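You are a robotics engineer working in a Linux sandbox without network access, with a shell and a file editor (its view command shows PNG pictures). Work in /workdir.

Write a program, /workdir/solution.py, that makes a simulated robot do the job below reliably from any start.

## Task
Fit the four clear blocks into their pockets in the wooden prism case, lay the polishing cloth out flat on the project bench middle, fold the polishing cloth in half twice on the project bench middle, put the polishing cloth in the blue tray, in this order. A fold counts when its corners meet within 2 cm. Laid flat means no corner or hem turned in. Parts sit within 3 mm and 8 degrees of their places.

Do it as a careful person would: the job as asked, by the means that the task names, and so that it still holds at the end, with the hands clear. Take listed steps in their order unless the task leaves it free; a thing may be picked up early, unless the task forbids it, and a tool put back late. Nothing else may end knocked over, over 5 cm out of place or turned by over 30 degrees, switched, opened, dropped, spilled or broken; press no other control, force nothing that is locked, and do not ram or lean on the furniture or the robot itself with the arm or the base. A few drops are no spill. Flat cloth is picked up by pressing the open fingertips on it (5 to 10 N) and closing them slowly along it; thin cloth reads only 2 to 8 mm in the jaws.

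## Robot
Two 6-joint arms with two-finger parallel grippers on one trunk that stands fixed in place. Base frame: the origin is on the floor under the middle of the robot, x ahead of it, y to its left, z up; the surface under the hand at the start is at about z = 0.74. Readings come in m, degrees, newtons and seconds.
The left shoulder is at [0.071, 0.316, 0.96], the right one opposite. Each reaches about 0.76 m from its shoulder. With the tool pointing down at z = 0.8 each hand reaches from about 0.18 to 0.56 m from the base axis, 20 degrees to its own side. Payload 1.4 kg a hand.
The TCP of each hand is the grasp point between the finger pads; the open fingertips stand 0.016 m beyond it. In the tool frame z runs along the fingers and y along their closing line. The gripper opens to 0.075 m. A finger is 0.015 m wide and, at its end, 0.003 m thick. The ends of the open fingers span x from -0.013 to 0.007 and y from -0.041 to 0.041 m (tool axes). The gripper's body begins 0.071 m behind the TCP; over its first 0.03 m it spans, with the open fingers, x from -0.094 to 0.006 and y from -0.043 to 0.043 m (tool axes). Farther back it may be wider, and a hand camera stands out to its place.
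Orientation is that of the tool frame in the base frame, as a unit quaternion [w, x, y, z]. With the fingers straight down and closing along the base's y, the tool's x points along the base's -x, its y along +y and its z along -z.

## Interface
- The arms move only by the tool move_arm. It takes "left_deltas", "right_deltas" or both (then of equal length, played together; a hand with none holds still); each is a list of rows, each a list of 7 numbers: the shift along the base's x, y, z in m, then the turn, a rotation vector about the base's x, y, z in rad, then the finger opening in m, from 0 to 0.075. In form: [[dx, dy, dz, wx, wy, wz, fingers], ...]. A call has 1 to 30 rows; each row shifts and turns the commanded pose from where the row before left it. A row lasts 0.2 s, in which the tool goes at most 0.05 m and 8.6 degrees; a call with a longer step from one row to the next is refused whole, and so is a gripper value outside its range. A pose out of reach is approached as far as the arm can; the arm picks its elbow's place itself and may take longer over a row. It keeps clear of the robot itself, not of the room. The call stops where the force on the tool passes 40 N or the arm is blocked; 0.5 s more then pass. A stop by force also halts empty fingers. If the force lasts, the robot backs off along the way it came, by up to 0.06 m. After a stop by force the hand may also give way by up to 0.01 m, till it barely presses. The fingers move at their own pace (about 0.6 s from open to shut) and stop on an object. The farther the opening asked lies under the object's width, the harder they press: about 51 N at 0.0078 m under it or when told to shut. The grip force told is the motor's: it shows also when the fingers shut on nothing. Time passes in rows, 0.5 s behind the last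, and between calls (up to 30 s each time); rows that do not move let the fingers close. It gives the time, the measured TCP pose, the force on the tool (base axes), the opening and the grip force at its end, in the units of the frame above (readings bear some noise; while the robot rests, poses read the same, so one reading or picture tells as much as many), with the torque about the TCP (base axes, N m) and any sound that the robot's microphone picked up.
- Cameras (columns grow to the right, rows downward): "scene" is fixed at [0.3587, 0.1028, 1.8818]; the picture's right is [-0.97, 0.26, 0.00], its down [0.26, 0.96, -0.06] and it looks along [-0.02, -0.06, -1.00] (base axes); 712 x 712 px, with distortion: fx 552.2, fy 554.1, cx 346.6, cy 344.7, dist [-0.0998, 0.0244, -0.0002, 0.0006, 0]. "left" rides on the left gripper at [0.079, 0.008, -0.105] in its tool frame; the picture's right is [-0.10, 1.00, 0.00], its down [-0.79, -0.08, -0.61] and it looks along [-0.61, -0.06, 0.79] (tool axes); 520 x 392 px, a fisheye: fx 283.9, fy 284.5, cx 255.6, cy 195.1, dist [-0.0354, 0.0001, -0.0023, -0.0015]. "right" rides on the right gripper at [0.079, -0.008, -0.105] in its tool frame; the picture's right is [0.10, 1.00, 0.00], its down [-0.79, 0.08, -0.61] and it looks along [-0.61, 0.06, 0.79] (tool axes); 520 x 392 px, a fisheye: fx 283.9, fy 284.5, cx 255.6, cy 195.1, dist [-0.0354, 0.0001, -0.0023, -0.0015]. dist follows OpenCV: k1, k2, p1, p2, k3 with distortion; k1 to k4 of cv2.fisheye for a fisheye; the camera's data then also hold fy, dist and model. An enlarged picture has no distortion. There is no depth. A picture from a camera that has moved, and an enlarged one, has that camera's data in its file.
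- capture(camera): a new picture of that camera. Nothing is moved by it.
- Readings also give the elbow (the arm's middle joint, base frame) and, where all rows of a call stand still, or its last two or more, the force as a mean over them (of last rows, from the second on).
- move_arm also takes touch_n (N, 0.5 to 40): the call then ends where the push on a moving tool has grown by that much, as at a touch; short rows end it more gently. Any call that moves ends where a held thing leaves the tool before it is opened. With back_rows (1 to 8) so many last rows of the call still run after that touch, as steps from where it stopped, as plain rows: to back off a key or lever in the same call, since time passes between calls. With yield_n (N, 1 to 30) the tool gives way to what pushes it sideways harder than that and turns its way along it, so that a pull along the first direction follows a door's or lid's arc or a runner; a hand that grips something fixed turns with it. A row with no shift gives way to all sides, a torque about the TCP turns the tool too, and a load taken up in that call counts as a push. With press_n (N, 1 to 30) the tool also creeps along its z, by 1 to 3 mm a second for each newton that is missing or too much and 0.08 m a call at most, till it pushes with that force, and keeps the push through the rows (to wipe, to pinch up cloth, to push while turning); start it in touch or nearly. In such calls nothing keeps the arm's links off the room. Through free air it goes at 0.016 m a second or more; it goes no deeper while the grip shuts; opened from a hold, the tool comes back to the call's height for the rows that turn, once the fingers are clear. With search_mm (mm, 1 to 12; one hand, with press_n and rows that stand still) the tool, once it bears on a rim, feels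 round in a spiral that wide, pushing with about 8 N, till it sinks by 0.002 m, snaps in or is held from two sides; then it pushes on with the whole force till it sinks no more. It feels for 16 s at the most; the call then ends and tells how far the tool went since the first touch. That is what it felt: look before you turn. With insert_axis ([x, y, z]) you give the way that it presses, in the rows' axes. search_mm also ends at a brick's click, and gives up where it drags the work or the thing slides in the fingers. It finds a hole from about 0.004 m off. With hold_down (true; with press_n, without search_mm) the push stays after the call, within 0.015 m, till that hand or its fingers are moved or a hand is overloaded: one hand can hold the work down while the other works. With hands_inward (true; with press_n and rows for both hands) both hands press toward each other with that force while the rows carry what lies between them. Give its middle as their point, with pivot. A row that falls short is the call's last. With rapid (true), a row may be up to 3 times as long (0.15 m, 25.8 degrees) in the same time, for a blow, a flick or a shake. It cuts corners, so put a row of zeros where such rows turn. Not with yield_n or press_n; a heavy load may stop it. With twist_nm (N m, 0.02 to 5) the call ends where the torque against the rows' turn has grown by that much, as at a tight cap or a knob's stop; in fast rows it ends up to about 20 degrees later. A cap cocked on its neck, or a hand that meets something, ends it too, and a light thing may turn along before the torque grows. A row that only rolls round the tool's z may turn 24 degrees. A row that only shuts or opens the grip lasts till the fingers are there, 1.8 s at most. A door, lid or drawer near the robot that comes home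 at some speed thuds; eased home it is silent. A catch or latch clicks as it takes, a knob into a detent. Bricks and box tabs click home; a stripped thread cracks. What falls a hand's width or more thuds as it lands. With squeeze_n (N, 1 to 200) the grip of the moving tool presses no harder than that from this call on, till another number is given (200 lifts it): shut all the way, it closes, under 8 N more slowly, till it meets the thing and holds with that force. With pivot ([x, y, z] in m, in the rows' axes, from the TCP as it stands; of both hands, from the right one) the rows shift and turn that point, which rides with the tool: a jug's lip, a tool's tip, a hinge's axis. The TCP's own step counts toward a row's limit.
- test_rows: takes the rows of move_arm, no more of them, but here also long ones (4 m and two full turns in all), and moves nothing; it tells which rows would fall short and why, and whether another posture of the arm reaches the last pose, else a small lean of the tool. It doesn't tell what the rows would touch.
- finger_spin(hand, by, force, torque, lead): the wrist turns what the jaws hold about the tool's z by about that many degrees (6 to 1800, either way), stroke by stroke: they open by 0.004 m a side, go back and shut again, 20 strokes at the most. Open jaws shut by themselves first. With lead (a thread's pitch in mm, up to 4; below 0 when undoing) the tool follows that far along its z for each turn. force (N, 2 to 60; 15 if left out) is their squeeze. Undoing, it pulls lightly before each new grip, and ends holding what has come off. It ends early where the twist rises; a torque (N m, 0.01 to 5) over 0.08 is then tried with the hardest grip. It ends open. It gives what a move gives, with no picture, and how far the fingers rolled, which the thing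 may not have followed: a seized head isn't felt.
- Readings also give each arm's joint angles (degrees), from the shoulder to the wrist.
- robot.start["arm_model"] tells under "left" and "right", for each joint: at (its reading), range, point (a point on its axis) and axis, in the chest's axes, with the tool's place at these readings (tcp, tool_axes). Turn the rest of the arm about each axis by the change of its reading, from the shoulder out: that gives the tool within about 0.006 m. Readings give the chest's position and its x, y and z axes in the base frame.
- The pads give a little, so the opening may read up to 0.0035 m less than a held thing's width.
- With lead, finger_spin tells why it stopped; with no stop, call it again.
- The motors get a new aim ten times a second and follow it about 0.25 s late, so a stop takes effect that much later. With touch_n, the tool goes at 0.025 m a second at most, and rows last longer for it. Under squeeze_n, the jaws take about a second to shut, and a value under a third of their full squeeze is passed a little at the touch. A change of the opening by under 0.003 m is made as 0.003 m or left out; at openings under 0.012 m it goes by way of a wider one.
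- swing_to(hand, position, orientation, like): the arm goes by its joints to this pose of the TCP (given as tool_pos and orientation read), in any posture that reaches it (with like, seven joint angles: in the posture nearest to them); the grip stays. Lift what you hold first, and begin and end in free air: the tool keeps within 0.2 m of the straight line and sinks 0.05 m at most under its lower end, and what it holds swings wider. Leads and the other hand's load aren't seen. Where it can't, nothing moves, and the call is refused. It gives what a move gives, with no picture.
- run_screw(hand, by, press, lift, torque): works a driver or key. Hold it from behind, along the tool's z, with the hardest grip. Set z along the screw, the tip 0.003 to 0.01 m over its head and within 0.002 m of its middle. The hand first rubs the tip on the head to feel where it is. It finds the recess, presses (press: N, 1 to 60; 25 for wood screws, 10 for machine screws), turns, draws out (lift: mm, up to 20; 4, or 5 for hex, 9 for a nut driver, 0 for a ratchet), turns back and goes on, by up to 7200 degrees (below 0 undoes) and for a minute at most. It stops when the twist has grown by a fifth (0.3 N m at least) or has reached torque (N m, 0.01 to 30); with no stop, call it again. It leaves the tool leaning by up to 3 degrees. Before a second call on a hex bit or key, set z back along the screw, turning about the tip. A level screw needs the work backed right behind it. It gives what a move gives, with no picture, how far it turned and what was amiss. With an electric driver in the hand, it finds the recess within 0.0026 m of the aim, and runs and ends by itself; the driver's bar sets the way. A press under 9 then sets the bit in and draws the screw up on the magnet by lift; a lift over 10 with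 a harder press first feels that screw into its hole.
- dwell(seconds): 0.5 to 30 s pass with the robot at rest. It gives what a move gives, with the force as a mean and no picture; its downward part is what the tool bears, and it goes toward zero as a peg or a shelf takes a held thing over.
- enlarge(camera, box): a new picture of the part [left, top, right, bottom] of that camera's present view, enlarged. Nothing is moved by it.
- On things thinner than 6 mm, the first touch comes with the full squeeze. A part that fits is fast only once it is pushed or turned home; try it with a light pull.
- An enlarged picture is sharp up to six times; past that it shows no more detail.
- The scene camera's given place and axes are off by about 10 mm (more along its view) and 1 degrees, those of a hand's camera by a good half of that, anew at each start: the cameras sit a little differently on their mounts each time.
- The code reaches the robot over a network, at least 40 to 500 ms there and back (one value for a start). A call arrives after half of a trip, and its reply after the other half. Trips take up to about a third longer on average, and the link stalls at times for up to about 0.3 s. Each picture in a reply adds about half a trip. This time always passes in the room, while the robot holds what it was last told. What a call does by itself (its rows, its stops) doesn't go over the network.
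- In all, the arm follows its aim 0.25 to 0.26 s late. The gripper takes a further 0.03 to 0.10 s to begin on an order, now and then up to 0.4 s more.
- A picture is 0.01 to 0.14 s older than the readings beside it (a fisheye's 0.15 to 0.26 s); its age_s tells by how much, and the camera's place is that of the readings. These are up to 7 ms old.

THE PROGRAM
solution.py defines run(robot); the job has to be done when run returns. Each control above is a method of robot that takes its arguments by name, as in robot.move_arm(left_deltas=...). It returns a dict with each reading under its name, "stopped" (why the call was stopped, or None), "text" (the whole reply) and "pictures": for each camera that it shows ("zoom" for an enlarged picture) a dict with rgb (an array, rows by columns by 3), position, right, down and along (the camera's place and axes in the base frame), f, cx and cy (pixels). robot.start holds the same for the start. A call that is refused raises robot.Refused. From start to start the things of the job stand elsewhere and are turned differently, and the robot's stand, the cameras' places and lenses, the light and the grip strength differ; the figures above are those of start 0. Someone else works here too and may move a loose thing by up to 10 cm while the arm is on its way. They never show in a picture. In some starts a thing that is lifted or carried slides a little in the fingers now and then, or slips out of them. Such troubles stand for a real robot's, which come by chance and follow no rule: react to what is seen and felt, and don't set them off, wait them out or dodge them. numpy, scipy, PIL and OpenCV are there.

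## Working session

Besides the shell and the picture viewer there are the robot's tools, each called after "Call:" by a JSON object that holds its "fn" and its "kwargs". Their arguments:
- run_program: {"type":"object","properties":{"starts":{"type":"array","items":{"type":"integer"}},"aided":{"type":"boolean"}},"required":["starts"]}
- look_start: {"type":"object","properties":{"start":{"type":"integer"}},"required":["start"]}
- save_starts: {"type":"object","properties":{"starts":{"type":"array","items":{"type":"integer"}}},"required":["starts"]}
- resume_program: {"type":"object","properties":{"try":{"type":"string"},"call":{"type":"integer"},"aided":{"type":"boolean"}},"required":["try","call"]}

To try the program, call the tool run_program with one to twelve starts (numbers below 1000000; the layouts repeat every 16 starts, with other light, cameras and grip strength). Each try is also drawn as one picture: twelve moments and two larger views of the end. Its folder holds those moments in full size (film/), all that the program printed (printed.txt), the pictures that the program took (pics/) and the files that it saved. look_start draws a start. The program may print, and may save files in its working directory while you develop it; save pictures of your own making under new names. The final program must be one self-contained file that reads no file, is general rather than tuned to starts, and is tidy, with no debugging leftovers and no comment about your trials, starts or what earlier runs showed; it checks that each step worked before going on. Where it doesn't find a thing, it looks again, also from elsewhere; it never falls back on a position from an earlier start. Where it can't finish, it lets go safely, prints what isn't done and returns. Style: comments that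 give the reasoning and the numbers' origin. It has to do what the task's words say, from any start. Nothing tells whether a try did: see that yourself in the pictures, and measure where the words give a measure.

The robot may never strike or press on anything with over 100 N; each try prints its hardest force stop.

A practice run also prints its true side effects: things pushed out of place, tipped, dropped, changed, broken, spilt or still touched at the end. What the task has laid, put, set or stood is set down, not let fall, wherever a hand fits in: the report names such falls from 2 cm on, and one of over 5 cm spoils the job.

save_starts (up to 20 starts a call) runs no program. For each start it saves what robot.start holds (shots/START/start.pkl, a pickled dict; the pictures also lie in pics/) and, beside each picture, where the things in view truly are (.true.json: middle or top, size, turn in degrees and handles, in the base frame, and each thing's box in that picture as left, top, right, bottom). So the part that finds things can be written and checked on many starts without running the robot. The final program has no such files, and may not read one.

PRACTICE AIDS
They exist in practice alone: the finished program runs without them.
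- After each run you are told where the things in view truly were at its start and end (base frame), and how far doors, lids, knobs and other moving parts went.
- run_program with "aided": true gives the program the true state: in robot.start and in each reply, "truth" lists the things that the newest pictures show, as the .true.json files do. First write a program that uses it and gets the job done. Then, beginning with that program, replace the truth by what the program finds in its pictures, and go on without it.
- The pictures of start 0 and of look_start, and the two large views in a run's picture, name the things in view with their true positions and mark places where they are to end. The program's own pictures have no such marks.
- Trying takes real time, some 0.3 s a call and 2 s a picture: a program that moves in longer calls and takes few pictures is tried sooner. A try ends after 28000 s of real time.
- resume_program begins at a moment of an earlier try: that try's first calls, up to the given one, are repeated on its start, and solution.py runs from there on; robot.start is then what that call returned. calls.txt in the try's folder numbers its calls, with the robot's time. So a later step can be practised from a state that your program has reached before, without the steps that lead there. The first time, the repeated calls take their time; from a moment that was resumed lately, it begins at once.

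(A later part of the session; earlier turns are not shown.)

```bash
cd /workdir; cat src/l_clothjob.py; cat src/e28b.py; cat src/e26.py; cat src/dev.py
```

```text
# ---------------------------------------------------------------------------
# The cloth: laying it out, folding it, and putting it away
# ---------------------------------------------------------------------------

LANE = SIDE + 0.045     # the width of bench that laying out needs
HANG = 0.39             # fingertips this high lift a cloth held by its hem clear of the bench


class ClothJob(ClothHands):
    def __init__(self, place):
        super().__init__(place)
        self.left, self.right = self.rig.hands
        self.near = max(0.26, self.room.front + 0.03)       # the near hem's place: no nearer can the hands pinch
        self.lane = None
        self.tray_home = None
        self.let_go_at = []     # (place, worth as a corner) where the hands last held the cloth
        self.trail = None       # the direction in which it trailed from there
        self.missed = []

    def look(self):
        """How the cloth lies, by an enlarged picture with the arms out of the way."""
        for board_in_view in (False, False, True):
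            self.place.park(board_in_view)
            plan = self.place.bench_map(self.rig.look())
            for blob in blobs_in(ndimage.binary_opening(plan.logs[..., 0] - plan.logs[..., 1] > CLOTH_RED, iterations=3), 0.004, plan.step)[:1]:
                outline = hull_of(plan.xy[blob])
                surround = (outline[:, None] + arc(0.035, 0, 315, 7)).reshape(-1, 2)
                lie = Lie(self.rig.look(None, at_height(surround, BENCH_Z)), surround.min(0) - 0.015, surround.max(0) + 0.015, plan.bare[0] - plan.bare[1])
                self.rig.robot.note('lie', tag=self.tag, low=surround.min(0), high=surround.max(0)); truth_log(self.rig, self.tag, lie)
                return lie
        raise Trouble("the cloth can't be seen")

    def slide_tray(self, shift):
        """Takes the tray by the middle of its right wall and slides it along the bench."""
        rig, hand, T = self.rig, self.right, self.place.pose_of(TRAY)
        yaw = wrap(yaw_of(T), math.pi / 2)
        wall = T[:3, 3] + along(yaw - math.pi / 2) * (TRAY_SIDE / 2 - 0.002) + 0.011 * EZ
        self.facing_play = 3 * DEG
        self.hover(self.poses_for({hand: (wall, yaw)})[1], 0.035)
        self.lead({hand: (wall, yaw)}, speed=0.08)
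        rig.set_grip(hand, 0, rows=5); log('   tray grip', hand.opening, hand.force)
        self.lead({hand: (wall + shift, yaw)}, speed=0.08)
        self.let_go(hand)
        self.place.park()
        found = self.place.find(TRAY)
        self.place.enter(TRAY, found[0] if found else shifted(T, shift))

    def make_room(self):
        """Chooses a lane over the bench's middle, between the tray and the things to its left.
        Where that is too narrow the tray is slid aside for the time being."""
        room = self.room
        self.place.survey()
        room.things.pop("cloth", None)
        outlines = {name: apply(T, at_height(round_the_rim(prism.outline, 0.01)[0], 0)) for name, (prism, T) in room.things.items()}
        right = outlines.pop("tray")[:, 1].max()
        points = np.concatenate(list(outlines.values()))
        left = points[points[:, 0] < self.near + SIDE + 0.04, 1].min(initial=room.left)
        middle = room.left - 0.59
        # Both arms reach best at y = 0.12, and no farther than to 0.23; the cloth keeps within 4 cm of the middle.
        self.lane = min(np.clip(np.clip(right + LANE / 2, 0.12, 0.23), middle - 0.04, middle + 0.04), left - LANE / 2)
        log('lane', self.lane, 'middle', middle, 'left', left, 'right', right)
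        if right > self.lane - LANE / 2 + 0.006:
            if self.tray_home is None:
                self.tray_home = self.place.pose_of(TRAY)[:3, 3]
            self.slide_tray(EY * (self.lane - LANE / 2 - right - 0.01))

    # Laying out. Hung from two points and drawn over the bench, a cloth trails its true corners last,
    # and they lie open. Hung from two neighbouring corners, it comes down flat.

    def choose_tips(self, lie):
        """The two tips that are likeliest to be neighbouring corners: their worth, the facing across
        the line between them, and the poses for pinching them."""
        rated = []
        for tip in lie.tips():
            held = [worth for place, worth in self.let_go_at if np.linalg.norm(place - tip.place) < 0.07]
            worth = min([tip.clean] + held)
            score = 2 * worth - sum(np.linalg.norm(place - tip.place) < 0.03 for place in self.missed)
            if self.trail is not None:
                behind = lie.rim @ self.trail
                score += 0.8 * ((tip.place @ self.trail - behind.min()) / np.ptp(behind)) ** 2
            rated.append((tip.place, worth, score, bool(held) and worth < 0.3))
        options = []
        for (a, worth_a, score_a, stale_a), (b, worth_b, score_b, stale_b) in itertools.permutations(rated, 2):
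            distance, facing = np.linalg.norm(b - a), wrap(heading(b - a) - math.pi / 2)
            if 0.15 < distance < 0.43 and abs(facing) < 100 * DEG:
                score = score_a + score_b - 3 * (stale_a and stale_b) + 2 * math.exp(-((distance - SIDE) / 0.1) ** 2)
                if lie.share > 0.3:
                    score += math.exp(-(lie.bulge(a, b) / 0.03) ** 2) + 0.4 * ((lie.middle - a) @ along(facing)[:2] < 0)
                options.append((score, (a, b), (worth_a, worth_b), facing))
        best = (-3,)
        self.facing_play = 30 * DEG
        for score, places, worths, facing in sorted(options, key=lambda option: -option[0]):
            if score < best[0]:
                break
            grips = {hand: self.grip_for(hand, lie, place, facing, 0.008) for hand, place in zip((self.right, self.left), places)}
            score -= 0.15 * sum(strain for strain, _ in grips.values())
            poses = {hand: T for hand, (_, T) in grips.items()}
            if score > best[0] and space_between(*(hand.bulk(T) for hand, T in poses.items())) > 0.015:
                best = (score, dict(zip(grips, worths)), facing, poses)
        log(' tips', [(r[0].round(3).tolist(), round(r[1], 2), round(r[2], 2), r[3]) for r in rated])
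        if len(best) == 1:
            raise Trouble("no two corners of the cloth can be reached")
        log(' pair', round(best[0], 2), [fingertip(T)[:2] for T in best[3].values()], round(best[2] / DEG))
        return best[1:]

    def rehang(self, lie):
        """One round of laying out."""
        worths, facing, poses = self.choose_tips(lie)
        self.rig.robot.note('pair', G=list(poses.values()))
        hands, tips = list(poses), {hand: fingertip(T) for hand, T in poses.items()}
        self.hover(poses)
        if not self.pinch(poses):
            self.missed += [tips[hand][:2] for hand in hands if not self.holds(hand)]
            self.let_go(*hands); log(' missed')
            return
        # A pinched hem that is turned over stays turned in, so the hands draw the cloth the way it leaves them.
        away = (lie.middle - tips[self.right][:2]) @ along(facing)[:2] < 0 if lie.share > 0.3 else FIRST_AWAY
        way = 1 if away else -1
        twist = {hand: wrap(stance_of(T)[0] - facing) for hand, T in poses.items()}

        def station(x, z, span):
            return {hand: (vec(x, self.lane + hand.sign * span / 2, BENCH_Z + z), twist[hand]) for hand in hands}

        span = np.linalg.norm(tips[self.left] - tips[self.right])
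        self.lead({hand: (tips[hand] + 0.08 * EZ - 0.03 * way * along(facing), facing + twist[hand]) for hand in hands},
                  station(0.33 if away else 0.45, HANG, span - 0.02), speed=0.16)
        span = self.stretch(span)
        first, last = (0.215, self.near + SIDE - 0.012) if away else (self.near + SIDE + 0.025, self.near + 0.012)
        if away and lie.share < 0.3:
            last -= 0.05
        self.lead(station(first, HANG - 0.015, span), station(first, 0.35, span), station(first + 0.065 * way, 0.315, span),
                  station(last - 0.02 * way, 0.02, min(span, SIDE - 0.02)), station(last, 0.004, min(span, SIDE - 0.02)))
        log(' laid', 'away' if away else 'toward', round(span, 3), [hand.opening for hand in hands])
        self.let_go_at = [(fingertip(hand.at)[:2], worths[hand]) for hand in hands]
        self.trail, self.missed = vec(-way, 0), []
        self.let_go(*hands)

    def lay_out(self):
        """Gives the corners of the cloth once it lies flat."""
        for attempt in range(9):
            self.tag = f'r{attempt}'
            lie = self.look()
            corners, flaw = lie.quadrangle()
            if flaw < 0.014 and side_lengths(corners).min() > SIDE - 0.014:
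                return corners
            self.rehang(lie)
        raise Trouble("the cloth won't lie flat")

    # Folding. The hands pinch both ends of the line to be folded, lift it till the halves hang
    # side by side, and draw these out on the bench.

    def fold(self, ends, length, inset, jaws, turns, plies, to, direction):
        hands = (self.right, self.left)
        middle, angle = (ends[0] + ends[1]) / 2, heading(ends[1] - ends[0])
        span = np.linalg.norm(ends[1] - ends[0]) - 2 * inset

        def station(point, z, angle):
            return {hand: (point + EZ * z + along(angle) * hand.sign * span / 2, angle + turned) for hand, turned in zip(hands, turns)}

        self.facing_play = 8 * DEG
        strain, poses = self.poses_for(station(middle, 0, angle)); log(' fold strain', strain, angle / DEG, span)
        self.rig.robot.note('pair', G=list(poses.values()))
        self.hover(poses, jaws)
        for attempt in range(5):
            self.pinch(poses, 8.5)
            poses = {hand: T for hand, T in poses.items() if not plies[0] < hand.opening < plies[1]}
            if not poses or attempt == 4:
                break
            self.rig.play({hand: line(hand.aim, raised(T, 0.004), rows=2) + [raised(T, 0.004)] * 4 + line(raised(T, 0.004), raised(T, 0.03), rows=2)
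                           for hand, T in poses.items()}, {hand: np.r_[0, 0, np.linspace(0.016, jaws, 4), jaws, jaws] for hand in poses})
        self.facing_play = 20 * DEG
        hang, onward = length / 2 - jaws / 2, along(direction + math.pi / 2)
        end = to + onward * (length / 4 - jaws / 2 + 0.005)
        if plies[0] > 0.002:
            self.lead(station(middle, 0.06, angle)); self.rig.look(self.right); self.rig.look(self.left)
        self.lead(station(middle, hang + 0.03, angle)); self.rig.look(self.right); truth_log(self.rig, 'hang')
        self.lead(station(end - onward * (hang * 1.25 + 0.05), hang + 0.035, direction), station(end - onward * hang * 1.25, hang - 0.003, direction),
                  station(end - onward * 0.02, 0.02, direction), station(end, 0.007, direction))
        self.let_go(*hands)

    def fold_twice(self, corners):
        y = min(self.lane, max(self.lane - 0.03, 0.12))
        to = vec(max(0.42, self.room.front + 0.21), y, BENCH_Z)
        self.fold(halving_line(corners, 90 * DEG), SIDE, 0.012, JAW1, (0, 0), (0.0007, 0.005), to, 17 * DEG)
        self.tag = 'fold1'
        corners, flaw = self.look().quadrangle()
        self.fold(halving_line(corners, 107 * DEG), SIDE, 0.017, JAW2, (0, math.pi), (0.00215, 0.005), to - 0.03 * EX, 105 * DEG)
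        self.tag = 'fold2'
        return self.look().quadrangle()[0]

    # Putting away

    def hand_for(self, *goals):
        """The hand that takes these (fingertip, facing) with the least strain."""
        return min(self.rig.hands, key=lambda hand: sum(self.poses_for({hand: goal})[0] for goal in goals))

    def shove(self, start, facing, end, turned):
        """Slides and turns the folded cloth under the open fingertips; its plies hold to each other better than to the bench."""
        self.facing_play = 5 * DEG
        hand, facing = min(itertools.product(self.rig.hands, facing + vec(-135, -90, -45, 0, 45) * DEG),
                           key=lambda option: sum(self.poses_for({option[0]: goal})[0] for goal in ((start, option[1]), (end, option[1] + turned))))
        poses = [self.poses_for({hand: (start, facing)})[1]]
        count = int(max(abs(turned) / (4.5 * DEG), np.linalg.norm(end - start) / 0.012)) + 1
        for share in np.arange(1, count + 1) / count:
            poses.append(self.poses_for({hand: (start + (end - start) * share, facing + turned * share)}, poses[-1])[1])
        self.hover(poses[0], OPEN)
        way = [raised(step[hand], 0.004) for step in poses]
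        self.rig.move(hand, raised(way[0], 0.012), speed=0.1)
        pressed = [hand.pressing(T, 7) for T in way]
        self.rig.play({hand: line(hand.aim, way[0], rows=2) + line(way[0], pressed[0], rows=3) + pressed[1:] + pressed[-1:]
                       + line(way[-1], raised(way[-1], 0.05), rows=4)})
        log(' shove', hand.side, facing / DEG, turned / DEG)

    def put_away(self, corners):
        if self.tray_home is not None and np.linalg.norm(self.tray_home - self.place.pose_of(TRAY)[:3, 3]) > 0.03:
            self.slide_tray(self.tray_home - self.place.pose_of(TRAY)[:3, 3])
        T = self.place.pose_of(TRAY)
        tray, yaw = T[:3, 3], wrap(yaw_of(T), math.pi / 2)
        inward = along(yaw - math.pi / 2)
        back, crease = halving_line(corners, 195 * DEG)
        for _ in range(2):
            askew = wrap(heading(inward) - heading(crease - back))
            if abs(askew) < 20 * DEG:
                break
            self.shove((back + crease) / 2, 0.0, tray - inward * 0.27, 1.15 * askew)
            self.tag = 'shoved'
            back, crease = halving_line(self.look().quadrangle()[0], heading(crease - back) + 0.9 * askew)
        self.facing_play = 8 * DEG
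        tip, facing, end = crease + unit(back - crease) * 0.012, heading(crease - back) + math.pi / 2, tray + inward * 0.078
        hand = self.hand_for((tip, facing), (end, yaw))
        poses = self.poses_for({hand: (tip, facing)})[1]
        self.rig.robot.note('pair', G=list(poses.values()))
        self.hover(poses, 0.036)
        self.pinch(poses)
        self.facing_play = 12 * DEG
        self.lead(*({hand: (point + EZ * z, yaw)} for point, z in ((tray - inward * 0.145, 0.05), (tray - inward * 0.08, 0.05), (tray, 0.035),
                                                                  (end, 0.02), (end, 0.008))), speed=0.08)
        self.let_go(hand)
        self.tag = 'tray'
        self.look()
SPEED=0.12
def tr(rig,tag,u,hand=None):
    rig.look(hand or rig.right); C=np.array(rig.robot.truth['polishing cloth']['own_corners']); D=cdist(C,C)*1e3
    R=np.array([along(u),along(u-math.pi/2),EZ]); f=lambda a,b:(R@(C[a]-C[b])*1e3).round().astype(int).tolist()
    log('   ',rig.robot.n,tag,'op',[h.opening for h in rig.hands],'0-1',f(0,1),'3-2',f(3,2),'1-2',f(1,2),'d01,23,12,03,02,13',np.array([D[0,1],D[2,3],D[1,2],D[0,3],D[0,2],D[1,3]]).round())
def fold2(job,force,jaws,insets,path,way=1,x=0.42,line_to=92):
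    rig=job.rig; hands=(job.right,job.left); job.tag='fold1'
    corners,_=job.look().quadrangle(); ends=halving_line(corners,107*DEG); angle=heading(ends[1]-ends[0]); u=angle-math.pi/2
    tr(rig,'before',u)
    a,b=ends[0]+along(angle)*insets[0],ends[1]-along(angle)*insets[1]; middle=(a+b)/2; span=np.linalg.norm(b-a)
    def station(point,z,angle): return {hand:(point+EZ*z+along(angle)*hand.sign*span/2,angle+turned) for hand,turned in zip(hands,(0,math.pi))}
    job.facing_play=8*DEG; strain,poses=job.poses_for(station(middle,0,angle)); rig.robot.note('pair',G=list(poses.values()))
    job.hover(poses,jaws); job.pinch(poses,force); tr(rig,'up',u); rig.look(job.left)
    hang=SIDE/2-jaws/2; d=line_to*DEG; onward=along(d+math.pi/2)*way; end=vec(x,0.08,BENCH_Z)+onward*(SIDE/4-jaws/2)
    def carried(p,z,ang,roll):
        M=pose(turn(along(ang)*-way*roll*DEG)@turn(EZ*(ang-angle)),p+EZ*z)@pose(None,-middle); return {h:M@T for h,T in poses.items()}
    state=[np.r_[middle,0.012,angle,0]]
    def go(*sts,speed=SPEED):
        ways={h:[] for h in hands}
        for p,z,ang,roll in sts:
            g=np.r_[p,z,ang,roll]; n=int(max(np.linalg.norm((g-state[0])[:4])/(0.2*speed),abs(g[4]-state[0][4])/(5*DEG),abs(g[5]-state[0][5])/5))+1
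            for m in np.linspace(state[0],g,n+1)[1:]:
                for h,T in carried(m[:3],*m[3:]).items(): ways[h].append(T)
            state[0]=g
        log('     spare',[round(min(spare(h.joints(T)) for T in w)/DEG) for h,w in ways.items()],rig.play({h:eased(h.aim,w) for h,w in ways.items()}))
    go((middle,hang+0.03,angle,0)); tr(rig,'hang',u); rig.look(job.left)
    for back,z,roll in path(hang):
        go((end-onward*back,z,d,roll)); tr(rig,f'drag {back:.3f} {z:.3f}',d-math.pi/2)
    rig.look(job.left)
    rig.play({h:[h.aim]*4 for h in hands},{h:np.linspace(0.014,0.026,4) for h in hands})
    rig.play({h:line(h.aim,shifted(h.aim,onward*0.04*math.sin(roll*DEG)+EZ*0.04),rows=3)+line(shifted(h.aim,onward*0.04*math.sin(roll*DEG)+EZ*0.04),shifted(h.aim,onward*0.04*math.sin(roll*DEG)+EZ*0.09),rows=2) for h in hands})
    job.tag='fold2'; job.look(); tr(rig,'done',d-math.pi/2)
def run(robot):
    robot,rig,place,s=quick(robot); job=ClothJob(place)
    try: GO(job)
    except Exception:
        import traceback; log(traceback.format_exc())
    log('end',robot.n,_tm.time()-robot.t0)
def run(robot):
    global FIRST_AWAY,JAW1,JAW2
    robot,rig,place,s=quick(robot); job=ClothJob(place)
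    k=int(abs(robot.start['pictures']['scene']['position'][0])*1e4)
    FIRST_AWAY=k%2==0; JAW1=0.043; JAW2=[0.054,0.06][k//2%2]; log('variant',FIRST_AWAY,JAW2)
    try:
        job.make_room()
        job.put_away(job.fold_twice(job.lay_out()))
    except Exception:
        import traceback; log(traceback.format_exc())
    log('end',robot.n,_tm.time()-robot.t0)

# ---- development only
import pickle as _pk, time as _tm
class Rec:
    """wraps the robot; logs all replies"""
    def __init__(s, robot):
        s.r=robot; s.start=robot.start; s.Refused=robot.Refused; s.n=0; s.f=open('log.pkl','wb'); s.truth={}
        s.keep('start',{},robot.start); s.t0=_tm.time()
    def keep(s,name,kw,r):
        for t in r.get('truth',[]): s.truth[t['name']]=t
        d={k:v for k,v in r.items() if k!='pictures'}
        d['pictures']={c:{a:b for a,b in p.items() if a!='rgb'} for c,p in r.get('pictures',{}).items()}
        _pk.dump((s.n,name,kw,d),s.f); s.f.flush()
    def note(s,_n,**kw):
        _pk.dump((s.n,'note:'+_n,kw,{}),s.f); s.f.flush()
    def __getattr__(s,name):
        f=getattr(s.r,name)
        def g(**kw):
            r=f(**kw); s.n+=1; s.last=r; s.keep(name,kw,r); return r
        return g
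np.set_printoptions(precision=4,suppress=True,linewidth=170)
_LOG=[None]
def log(*a):
    if _LOG[0] is None: _LOG[0]=open('log.txt','w')
    print(*a,file=_LOG[0]); _LOG[0].flush()
S6=vec(1e3,1e3,1e3,57.3,57.3,57.3)
def szoom(rig,c,half):
    u=rig.scene.project(vec(*c)); k=half*rig.scene.f[0]/np.linalg.norm(rig.scene.T[:3,3]-vec(*c))
    return rig.robot.enlarge(camera='scene',box=[int(v) for v in np.clip(np.r_[u-k,u+k],0,711)])
def quick(robot):
    """Rig and Place with a stored calibration (or a new one); also after a resume. -> robot,rig,place,start number"""
    resumed='scene' not in robot.start.get('pictures',{}) or robot.start.get('t',0)>0
    class Shim:
        def __getattr__(s,n): return getattr(robot,n)
    shim=Shim()
    if resumed:
        st=dict(robot.dwell(seconds=0.5)); st['pictures']={c:robot.capture(camera=c)['pictures'][c] for c in ('scene','left','right')}; shim.start=st
    rb=Rec(shim); rig=Rig(rb)
    if resumed:
        for h in rig.hands:
            h.grip=0.0 if h.opening<0.008 else h.opening
            rig.reset_command(h)
    place=Place(rig); key=tuple(np.round(rb.start['pictures']['scene']['position'],3).tolist())
    if key in CALS:
        s,hands,scene,corner=CALS[key]
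        for h,c in zip(rig.hands,hands):
            q=h.joints(h.aim); h.base,h.offsets,h.mount=[np.array(a) for a in c]; h.aim=h.pose_at(q)
        rig.scene.T=np.array(scene)
        place.room.front,place.room.left=corner or find_bench_corner(rig.look())
    else:
        s=None; place.get_ready()
    rb.note('cal',hands=[(h.base,h.offsets,h.mount) for h in rig.hands],scene=rig.scene.T,front=place.room.front,left=place.room.left)
    return rb,rig,place,s
def truth_log(rig,tag,lie=None):
    t=rig.robot.truth.get('polishing cloth')
    extra=''
    if lie is not None:
        q,flaw=lie.quadrangle(); extra=f'share {lie.share:.2f} quad {(side_lengths(q)*1e3).round()} flaw {flaw*1e3:.0f}'
    if t:
        C=np.array(t['own_corners']); D=cdist(C,C)*1e3
        extra+=f" open {t['lies_open']} top {t['top_z']} mid {C.mean(0)[:2].round(3)} d01,23,12,03,02,13 {np.array([D[0,1],D[2,3],D[1,2],D[0,3],D[0,2],D[1,3]]).round()}"
        if tag in('hang','fold2','tray','shoved'): extra+=f' C {((C-C.mean(0))*1e3).round().astype(int).tolist()}'
    log(rig.robot.n,'==',tag,extra,[h.opening for h in rig.hands] if tag=='hang' else '')
```

```bash
cd /workdir; cat src/a_geom.py src/b_motion.py
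```

```text
import functools
import itertools
import math
import re
from collections import namedtuple

import cv2
import numpy as np
from scipy import linalg, ndimage
from scipy.optimize import least_squares, linear_sum_assignment
from scipy.spatial.distance import cdist
from scipy.spatial.transform import Rotation

# ---------------------------------------------------------------------------
# Geometry. Poses are 4 x 4 matrices; lengths are in m and angles in rad.
# ---------------------------------------------------------------------------

DEG = math.pi / 180
EX, EY, EZ = np.eye(3)
BENCH_Z = 0.74        # the bench's top, from the robot's description
TIP = 0.016           # the fingertips stand this far beyond the TCP
OPEN = 0.075          # the widest opening of a gripper


def vec(*values):
    return np.array(values, float)


def unit(v):
    return v / (np.linalg.norm(v) + 1e-12)


def cross2(a, b):
    return a[..., 0] * b[..., 1] - a[..., 1] * b[..., 0]


def heading(v):
    return np.arctan2(v[1], v[0])


def along(angle):
    """The level unit vector with this heading."""
    return vec(math.cos(angle), math.sin(angle), 0.0)


def wrap(angle, period=2 * math.pi):
    return (angle + period / 2) % period - period / 2


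def turn(rotvec):
    return cv2.Rodrigues(np.asarray(rotvec, float))[0]


def rotvec_of(R):
    return Rotation.from_matrix(R).as_rotvec()


def pose(R=None, p=(0, 0, 0)):
    T = np.eye(4)
    if R is not None:
        T[:3, :3] = R
    T[:3, 3] = p
    return T


def inverse(T):
    return pose(T[:3, :3].T, -T[:3, :3].T @ T[:3, 3])


def apply(T, points):
    return np.asarray(points) @ T[:3, :3].T + T[:3, 3]


def shifted(T, shift):
    return pose(T[:3, :3], T[:3, 3] + shift)


def raised(T, dz):
    return shifted(T, EZ * dz)


def nudged(T, x):
    """T turned by x[3:] about its own origin and shifted by x[:3] (outer axes)."""
    return pose(turn(x[3:6]) @ T[:3, :3], T[:3, 3] + x[:3])


def gap(A, B):
    """The six numbers for which nudged(A, gap) is B."""
    return np.r_[B[:3, 3] - A[:3, 3], rotvec_of(B[:3, :3] @ A[:3, :3].T)]


def level_pose(x, y, z, yaw):
    return pose(turn(EZ * yaw), (x, y, z))


def tool_axes(facing, lean=0.0):
    """Fingers down, the hand's camera looking toward the heading `facing`, the jaws
    closing across it. `lean` swings the fingertips forward, about the closing line."""
    return turn(EZ * facing) @ turn(EY * (math.pi - lean))


# ---------------------------------------------------------------------------
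# The arm. The numbers are robot.start["arm_model"] of the left arm, turned back
# to zero readings, in the base frame; the right arm is its mirror image.
# ---------------------------------------------------------------------------

JOINT_POINTS = np.array([[0.06, 0.3, 0.96], [0.08, 0.3, 0.96], [0.08, 0.3, 1.224],
                         [0.02, 0.3, 1.469], [0.02, 0.3, 1.543], [0.02, 0.3, 1.543]])
JOINT_AXES = np.array([-EZ, EY, EY, EY, -EX, EY])
TOOL_AT_ZERO = pose(np.array([[1.0, 0, 0], [0, 0, -1], [0, 1, 0]]), (0.064, 0.1337, 1.543))
JOINT_LOW = vec(-148, -88, 2, -88, 2, -118) * DEG
JOINT_HIGH = vec(173, 118, 175, 88, 178, 118) * DEG
MIRROR = np.diag([1.0, -1.0, 1.0, 1.0])


def link_frames(q):
    """How far each link of the left arm is carried from its place at zero readings."""
    frames, T = [], np.eye(4)
    for angle, point, axis in zip(q, JOINT_POINTS, JOINT_AXES):
        R = turn(axis * angle)
        T = T @ pose(R, point - R @ point)
        frames.append(T)
    return frames


def forward(side, q):
    T = link_frames(q)[-1] @ TOOL_AT_ZERO
    return T if side == "left" else MIRROR @ T @ MIRROR


def joints_for(side, T):
    """The elbow-up joint angles for a tool pose, limits aside; too far off, the arm is straight."""
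    if side == "right":
        T = MIRROR @ T @ MIRROR
    wrist = apply(T, apply(inverse(TOOL_AT_ZERO), JOINT_POINTS[5])) - JOINT_POINTS[0]
    azimuth = heading(wrist)
    R = turn(-EZ * azimuth) @ T[:3, :3]
    q5 = math.acos(np.clip(-R[1, 2], -1, 1))
    pitch = math.atan2(R[0, 2], R[2, 2]) % (2 * math.pi)
    upper, fore, crank, last = 0.264, math.hypot(0.06, 0.245), math.atan2(0.06, 0.245), 0.074
    r = math.hypot(wrist[0], wrist[1]) - 0.02 - last * math.sin(pitch)
    z = wrist[2] - last * math.cos(pitch)
    cosine = np.clip((r * r + z * z - upper ** 2 - fore ** 2) / (2 * upper * fore), -1, 1)
    bend = math.acos(cosine)
    q2 = math.atan2(r, z) - math.atan2(fore * math.sin(bend), upper + fore * cosine)
    rest = turn(EX * q5) @ turn(-EY * pitch) @ R @ TOOL_AT_ZERO[:3, :3].T
    return vec(-azimuth, q2, bend + crank, pitch - q2 - bend - crank, q5,
               math.atan2(rest[0, 2], rest[0, 0]))


def spare(q):
    """By how much the tightest joint stays inside its range (< 0: out of reach).
    The elbow counts from 25 degrees, as the arm is stretched straight at 14."""
    return min((q - JOINT_LOW).min(), (JOINT_HIGH - q).min(), q[2] - 25 * DEG)


def box_points(low, high, counts):
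    grid = np.meshgrid(*[np.linspace(a, b, n) for a, b, n in zip(low, high, counts)])
    return np.stack(grid, -1).reshape(-1, 3)


# A finger's corners (tool axes, y from its inner face): a wedge, measured in the hand's pictures.
FINGER = np.array([[0.006, 0, TIP], [0.006, 0.003, TIP], [-0.001, 0, TIP], [-0.001, 0.003, TIP],
                   [0.006, 0, -0.06], [0.006, 0.028, -0.06], [-0.055, 0, -0.06], [-0.055, 0.02, -0.06]])
# The hand behind its fingers (tool axes): the jaws' rail and body, the wrist, and the camera.
HAND_BODY = np.r_[box_points((-0.05, -0.055, -0.075), (0.008, 0.055, -0.06), (3, 5, 2)),
                  box_points((-0.094, -0.043, -0.21), (0.006, 0.043, -0.071), (4, 3, 4)),
                  box_points((0.06, -0.028, -0.13), (0.1, 0.028, -0.092), (2, 3, 2))]


def fingers_at(opening):
    return [(FINGER + EY * opening / 2) * vec(1, side, 1) for side in (1, -1)]


def finger_points(opening):
    """Points along the fingers' edges, closest together toward the tips."""
    shares = vec(0, 0.06, 0.13, 0.22, 0.33, 0.48, 0.7, 1)[:, None, None]
    return np.concatenate([(finger[:4] + (finger[4:] - finger[:4]) * shares).reshape(-1, 3)
                           for finger in fingers_at(opening)])


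HAND_OUTLINE = np.r_[HAND_BODY, finger_points(0.04)[::3]]


def distance_to_line(points, a, b):
    """From each point to the straight piece a-b."""
    share = np.clip((points - a) @ (b - a) / ((b - a) @ (b - a) + 1e-12), 0, 1)
    return np.linalg.norm(points - a - share[..., None] * (b - a), axis=-1)


def self_clearance(q):
    """How far the hand stays off the upper arm, the shoulder, the camera mast and the plate that
    carries the shoulders, beyond the margins at which test_rows begins to object."""
    frames = link_frames(q)
    points = apply(frames[-1] @ TOOL_AT_ZERO, HAND_OUTLINE)
    x, y, z = points.T
    upper_arm = apply(frames[0], JOINT_POINTS[1]), apply(frames[1], JOINT_POINTS[2])
    return min(distance_to_line(points, *upper_arm).min() - 0.058,
               distance_to_line(points, JOINT_POINTS[0] - 0.08 * EZ, JOINT_POINTS[0]).min() - 0.078,
               np.hypot(x, y).min() - 0.09,
               np.max([x - 0.18, np.abs(y) - 0.45, 0.78 - z, z - 0.846], 0).min())


# ---------------------------------------------------------------------------
# Pictures
# ---------------------------------------------------------------------------

class View:
    """A picture with its lens. `given` is the camera pose that came with it (x right,
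    y down, z along); `T` is the best knowledge of where the camera truly was."""

    def __init__(self, picture):
        self.rgb = picture["rgb"]
        self.size = vec(self.rgb.shape[1], self.rgb.shape[0])
        self.f = vec(picture["f"], picture.get("fy", picture["f"]))
        self.centre = vec(picture["cx"], picture["cy"])
        self.model = picture.get("model")
        self.dist = np.array(picture.get("dist", np.zeros(5)), float)
        u, _, vt = np.linalg.svd(np.array([picture["right"], picture["down"], picture["along"]]).T)
        self.given = pose(u @ vt, picture["position"])
        self.T = self.given
        self.blind = None     # a mask of the pixels that the hand itself covers

    def pixels_of(self, local):
        """Pixels of points in the camera's own frame."""
        k, xy, z = self.dist, local[..., :2], local[..., 2:]
        if self.model == "fisheye":
            r = np.linalg.norm(xy, axis=-1, keepdims=True) + 1e-12
            a = np.arctan2(r, z)
            a2 = np.minimum(a * a, 2.0)
            xy = xy / r * a * (1 + a2 * (k[0] + a2 * (k[1] + a2 * (k[2] + a2 * k[3]))))
        else:
            xy = xy / np.maximum(z, 1e-4)
            if self.model:
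                x, y = xy[..., 0], xy[..., 1]
                r2 = np.minimum(x * x + y * y, 2.0)
                gain = 1 + r2 * (k[0] + r2 * (k[1] + r2 * k[4]))
                xy = np.stack([x * gain + 2 * k[2] * x * y + k[3] * (r2 + 2 * x * x),
                               y * gain + 2 * k[3] * x * y + k[2] * (r2 + 2 * y * y)], -1)
        return xy * self.f + self.centre

    def project(self, points):
        return self.pixels_of(apply(inverse(self.T), points))

    def rays(self, pixels):
        """Unit directions (base axes) in which these pixels look."""
        pixels = np.asarray(pixels, float)
        xy = ((pixels - self.centre) / self.f).reshape(-1, 1, 2)
        if self.model == "fisheye":
            xy = cv2.fisheye.undistortPoints(xy, np.eye(3), self.dist)
        elif self.model:
            xy = cv2.undistortPoints(xy, np.eye(3), self.dist)
        d = np.c_[xy.reshape(-1, 2), np.ones(len(xy))] @ self.T[:3, :3].T
        return (d / np.linalg.norm(d, axis=1, keepdims=True)).reshape(pixels.shape[:-1] + (3,))

    def on_level(self, pixels, z):
        """Where these pixels' rays meet the level plane at height z."""
        d = self.rays(pixels)
        return self.T[:3, 3] + d * ((z - self.T[2, 3]) / np.minimum(d[..., 2:], -1e-3))

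    def shows(self, pixels, margin=2):
        return np.all((pixels >= margin) & (pixels <= self.size - 1 - margin), axis=-1)

    def hidden(self, pixels):
        if self.blind is None:
            return np.zeros(pixels.shape[:-1], bool)
        cells = np.clip(np.round(pixels), 0, self.size - 1).astype(int)
        return self.blind[cells[..., 1], cells[..., 0]] > 0


def sample(image, pixels):
    """Bilinear values of an image at an array of pixel places."""
    flat = np.ascontiguousarray(pixels, np.float32).reshape(-1, pixels.shape[-2], 2)
    values = cv2.remap(image, flat, None, cv2.INTER_LINEAR, borderMode=cv2.BORDER_REPLICATE)
    return values.reshape(pixels.shape[:-1] + image.shape[2:])


# ---------------------------------------------------------------------------
# Moving the arms
# ---------------------------------------------------------------------------

class Trouble(Exception):
    """A step that cannot be finished."""


# Where the camera sits on the left tool, from the robot's description.
CAMERA_AXES = np.array([[-0.0975, 0.9952, 0.0], [-0.7869, -0.0771, -0.6122], [-0.6093, -0.0597, 0.7907]])
CAMERA_MOUNT = pose(Rotation.from_matrix(CAMERA_AXES.T).as_matrix(), (0.0793, 0.0077, -0.1046))
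# Measured on this kind of arm, joint by joint: friction leaves the motor this far short of its
# command, and the gears' play leaves the link this far short of the motor.
STICKING = vec(0.22, 0.8, 0.48, 0.35, 0.34, 0.35) * DEG
GEAR_PLAY = vec(0.145, 0.055, 0.0, 0.0, 0.07, 0.03) * DEG
LAG = STICKING + GEAR_PLAY
STIFFNESS = vec(80, 80, 80, 10, 10, 10)     # N m for each rad that a joint is held off its command


class Hand:
    """One arm. `at` is where its tool truly is, `aim` where it was last sent. Each joint's command
    runs ahead of the aim by `lead`, in the way that the joint moves, to make up for its lag."""

    def __init__(self, side, reply):
        self.side = side
        self.sign = 1 if side == "left" else -1
        self.shoulder = JOINT_POINTS[0] * vec(1, self.sign, 1)
        self.mount = CAMERA_MOUNT if side == "left" else MIRROR @ CAMERA_MOUNT @ np.diag([-1.0, 1, 1, 1])
        self.drawn_mount = self.mount
        self.lens = View(reply["pictures"][side])
        self.base = np.eye(4)       # how the arm as a whole is out of place, and each joint's zero
        self.offsets = np.zeros(6)
        self.gear_side = np.zeros(6)
        self.lead = np.zeros(6)
        self.motors = None
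        self.grip = OPEN
        self.read(reply)
        self.command = self.aim = self.reading

    def read(self, reply):
        w, x, y, z = reply[self.side + "_orientation"]
        self.reading = pose(Rotation.from_quat([x, y, z, w]).as_matrix(), reply[self.side + "_tool_pos"])
        self.opening = reply[self.side + "_opening"]
        self.force = np.array(reply.get(self.side + "_mean force", reply[self.side + "_force"]), float)
        motors = joints_for(self.side, self.reading)
        if self.motors is not None:
            self.gear_side = np.clip(self.gear_side + (motors - self.motors) / (0.13 * DEG), -1, 1)
        self.motors = motors

    @property
    def links(self):
        """The joint angles, but for the offsets that calibration finds."""
        return self.motors - GEAR_PLAY * self.gear_side

    @property
    def at(self):
        return self.pose_at(self.links)

    def pose_at(self, q):
        return self.base @ forward(self.side, q + self.offsets)

    def joints(self, T):
        return joints_for(self.side, inverse(self.base) @ T) - self.offsets

    def own_view(self, picture):
        """A picture just taken by this hand's camera, with the fingers and their rail masked."""
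        view = View(picture)
        view.T, view.links = self.at @ self.mount, self.links
        view.blind = np.zeros(view.rgb.shape[:2], np.uint8)
        rail = np.array([[x, y, -0.056] for x in (0.006, -0.03) for y in np.linspace(-0.065, 0.065, 7)])
        for part in fingers_at(self.opening) + [np.r_[rail, rail - 0.05 * EZ]]:
            padded = (part[:, None] + 0.0012 * np.r_[np.eye(3), -np.eye(3)]).reshape(-1, 3)
            pixels = np.clip(view.project(apply(self.at, padded)), -2e4, 2e4)
            cv2.fillConvexPoly(view.blind, cv2.convexHull(np.round(pixels).astype(np.int32)), 1)
        view.blind[ndimage.binary_dilation(view.rgb.max(2) == 0, iterations=3)] = 1      # the lens's black corners
        return view

    def reaches(self, *poses, margin=2 * DEG):
        return all(spare(q) >= margin and self_clearance(q) > 0 for q in map(self.joints, poses))

    def bulk(self, T):
        """The hand and forearm at T, as the middles and radii of balls that cover them."""
        frames = link_frames(self.joints(T))
        elbow, wrist, palm = (apply(frames[i], JOINT_POINTS[i + 1]) * vec(1, self.sign, 1) for i in (1, 2, 3))
        return (np.r_[apply(T, HAND_OUTLINE), np.linspace(elbow, wrist, 6), [palm]],
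                np.r_[np.full(len(HAND_OUTLINE), 0.008), np.full(7, 0.05)])

    def pressing(self, T, newtons):
        """The aim at which fingertips that rest on the bench at T press straight down, without sliding."""
        q = self.joints(T)
        heights = vec(*(apply(self.pose_at(q + 1e-4 * e), TIP * EZ)[2] for e in np.eye(6)))
        return self.pose_at(q - newtons * (heights - apply(T, TIP * EZ)[2]) / 1e-4 / STIFFNESS)

    def next_command(self, T):
        """Takes T as the new aim. A joint's lead changes sides within about 0.15 degrees of travel."""
        q = self.joints(T)
        travel = q - self.joints(self.aim)
        limit = np.maximum(LAG, np.abs(self.lead) - np.abs(travel) / 4)
        self.lead = np.clip(self.lead + travel * LAG / (0.075 * DEG), -limit, limit)
        self.aim = T
        return forward(self.side, np.clip(q + self.lead, JOINT_LOW, JOINT_HIGH))

    def trim_lead(self):
        """Sets the leads so that the joints that are still off their aim move onto it."""
        error = self.joints(self.aim) - self.links
        way = np.sign(error)
        wanted = way * np.maximum(0.85 * LAG, way * (self.lead + 0.85 * error))
        self.lead = np.where(np.abs(error) > vec(0.025, 0.03, 0.04, 0.07, 0.07, 0.12) * DEG, wanted, self.lead)


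def space_between(first, second):
    return (cdist(first[0], second[0]) - first[1][:, None] - second[1]).min()


def between(A, B, share):
    return nudged(A, gap(A, B) * share)


def rows_needed(A, B, speed):
    """Rows last 0.2 s and may hold 0.05 m and 8.6 degrees; some of that is left for the lead."""
    step = gap(A, B)
    return max(1, math.ceil(max(np.linalg.norm(step[:3]) / min(0.2 * speed, 0.04),
                                np.linalg.norm(step[3:]) / (7 * DEG)) - 1e-6))


def line(A, B, speed=0.2, rows=None):
    rows = rows or rows_needed(A, B, speed)
    return [between(A, B, (i + 1) / rows) for i in range(rows)]


def sweep(hand, A, B, speed=0.2):
    """A way from A to B that turns the wrist as the joints allow. The TCP swings round the shoulder;
    where that leaves the reach it follows the joints' own arc, but never goes lower."""
    qa, qb = hand.joints(A), hand.joints(B)
    shoulder = hand.shoulder * vec(1, 1, 0)
    a, b = (vec(np.linalg.norm(p[:2]), heading(p), p[2]) for p in (A[:3, 3] - shoulder, B[:3, 3] - shoulder))
    rows = rows_needed(A, B, speed)
    while True:
        shares = np.arange(1, rows + 1)[:, None] / rows
        arc = [hand.pose_at(q) for q in qa + (qb - qa) * shares]
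        way = [pose(T[:3, :3], shoulder + along(azimuth) * radius + EZ * z)
               for T, (radius, azimuth, z) in zip(arc, a + (b - a) * shares)]
        if min(spare(hand.joints(T)) for T in way) < min(DEG, spare(qa), spare(qb)) - 1e-6:
            way = [raised(T, max(0, S[2, 3] - T[2, 3])) for T, S in zip(arc, way)]
        if all(rows_needed(P, Q, speed) == 1 for P, Q in zip([A] + way, way)) or rows > 150:
            return way
        rows += 1 + rows // 8


def eased(start, way):
    """The way with its last row drawn out over three, so that the arm does not swing past."""
    before = way[-2] if len(way) > 1 else start
    return way[:-1] + [between(before, way[-1], share) for share in (0.62, 0.9, 1.0)]


class Rig:
    """The robot, moved and seen in true base coordinates as far as they are known."""

    def __init__(self, robot):
        self.robot = robot
        self.left, self.right = Hand("left", robot.start), Hand("right", robot.start)
        self.hands = (self.left, self.right)
        self.scene = View(robot.start["pictures"]["scene"])

    def note(self, reply):
        for hand in self.hands:
            hand.read(reply)
        return reply

    def play(self, ways, grips=None, **options):
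        """Moves hands through lists of true poses, one a row. `grips` gives a hand one opening,
        or one for each row. Returns why the move was stopped, or None."""
        count = max(len(way) for way in ways.values())
        grips = {hand: np.clip(np.broadcast_to((grips or {}).get(hand, hand.grip), count), 0, OPEN) for hand in ways}
        done = 0
        while done < count:
            deltas, passed = {hand.side + "_deltas": [] for hand in ways}, {hand: [] for hand in ways}
            for i in range(done, done + math.ceil((count - done) / math.ceil((count - done) / 30))):
                for hand, way in ways.items():
                    step = gap(hand.command, hand.next_command(way[min(i, len(way) - 1)]))
                    step /= max(1, np.linalg.norm(step[:3]) / 0.0495, np.linalg.norm(step[3:]) / (8.5 * DEG))
                    hand.command, hand.grip = nudged(hand.command, step), float(grips[hand][i])
                    deltas[hand.side + "_deltas"].append([float(v) for v in step] + [hand.grip])
                    passed[hand].append((hand.command, hand.aim, hand.lead, hand.grip))
                done = i + 1
            reply = self.note(self.robot.move_arm(**deltas, **options))
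            short = re.search(r"(left|right) hand out of reach.*?row (\d+)", reply["text"])
            if reply["stopped"] or short:
                for hand in ways:
                    if short:       # the row that fell short was the call's last
                        hand.command, hand.aim, hand.lead, hand.grip = passed[hand][int(short[2]) - 1]
                    if not short or short[1] == hand.side:
                        hand.command, hand.aim, hand.lead = hand.reading, hand.at, np.zeros(6)
                return reply["stopped"] or "out of reach"
        return None

    def move(self, hand, *poses, speed=0.2, grip=None, **options):
        """Straight moves through the poses."""
        way = []
        for T in poses:
            way += line(way[-1] if way else hand.aim, T, speed)
        return self.play({hand: eased(hand.aim, way)}, None if grip is None else {hand: grip}, **options)

    def home_in(self, hand, *poses, speed=0.06):
        """Moves through poses that lie along one way. While the joints keep their directions they keep
        their errors too, so what is missed at each pose is allowed for at the next. Gives that miss."""
        miss = np.zeros(3)
        for T in poses:
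            if self.move(hand, shifted(T, -miss), speed=speed):
                break
            miss = np.clip(gap(hand.aim, hand.at)[:3], -0.004, 0.004)
        return miss

    def settle(self, *hands, within=0.001, tries=3):
        """Works off what friction has left of the last move."""
        for _ in range(tries):
            errors = {hand: gap(hand.at, hand.aim) for hand in hands}
            off = [hand for hand, e in errors.items()
                   if np.linalg.norm(e[:3]) > within or np.linalg.norm(e[3:]) > within * 12]
            if not off:
                return
            for hand in off:
                hand.trim_lead()
            self.play({hand: [hand.aim] * 2 for hand in off})

    def set_grip(self, hand, opening, rows=1, **options):
        return self.play({hand: [hand.aim] * rows}, {hand: np.linspace(hand.grip, opening, rows + 1)[1:]}, **options)

    def allows(self, hand, way):
        """Asks the robot whether the hand can go through this way from where it is."""
        stride = max(3, math.ceil(len(way) / 28))
        marks = [hand.command] + [forward(hand.side, hand.joints(T)) for T in way[::-1][::stride][::-1]]
        rows = [[float(v) for v in gap(A, B)] + [hand.grip] for A, B in zip(marks, marks[1:])]
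        try:
            return "fall short" not in self.robot.test_rows(**{hand.side + "_deltas": rows})["text"]
        except self.robot.Refused:
            return False

    def reset_command(self, hand):
        """Pressing leaves the command somewhere unknown; swing_to, in free air, sets it outright."""
        x, y, z, w = Rotation.from_matrix(hand.reading[:3, :3]).as_quat()
        hand.command, hand.aim, hand.lead = hand.reading, hand.at, np.zeros(6)
        self.note(self.robot.swing_to(hand=hand.side, position=hand.command[:3, 3].tolist(),
                                      orientation=[float(v) for v in (w, x, y, z)]))

    def look(self, hand=None, points=None):
        """A new picture by a hand's camera, or by the scene camera; enlarged round any points given."""
        camera, lens = (hand.side, hand.lens) if hand else ("scene", self.scene)
        if points is None:
            picture = self.robot.capture(camera=camera)["pictures"][camera]
        else:
            pixels = lens.pixels_of(apply(inverse(hand.at @ hand.mount if hand else lens.T), points))
            low, high = pixels.min(0), pixels.max(0)
            half = np.clip((high - low).max() / 2, lens.size[0] / 14, lens.size[1] / 2 - 1)
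            middle = np.clip((low + high) / 2, half, lens.size - 1 - half)
            box = [int(round(v)) for v in np.r_[middle - half, middle + half]]
            picture = self.robot.enlarge(camera=camera, box=box)["pictures"]["zoom"]
        if hand:
            return hand.own_view(picture)
        view = View(picture)
        view.T = self.scene.T
        return view
```

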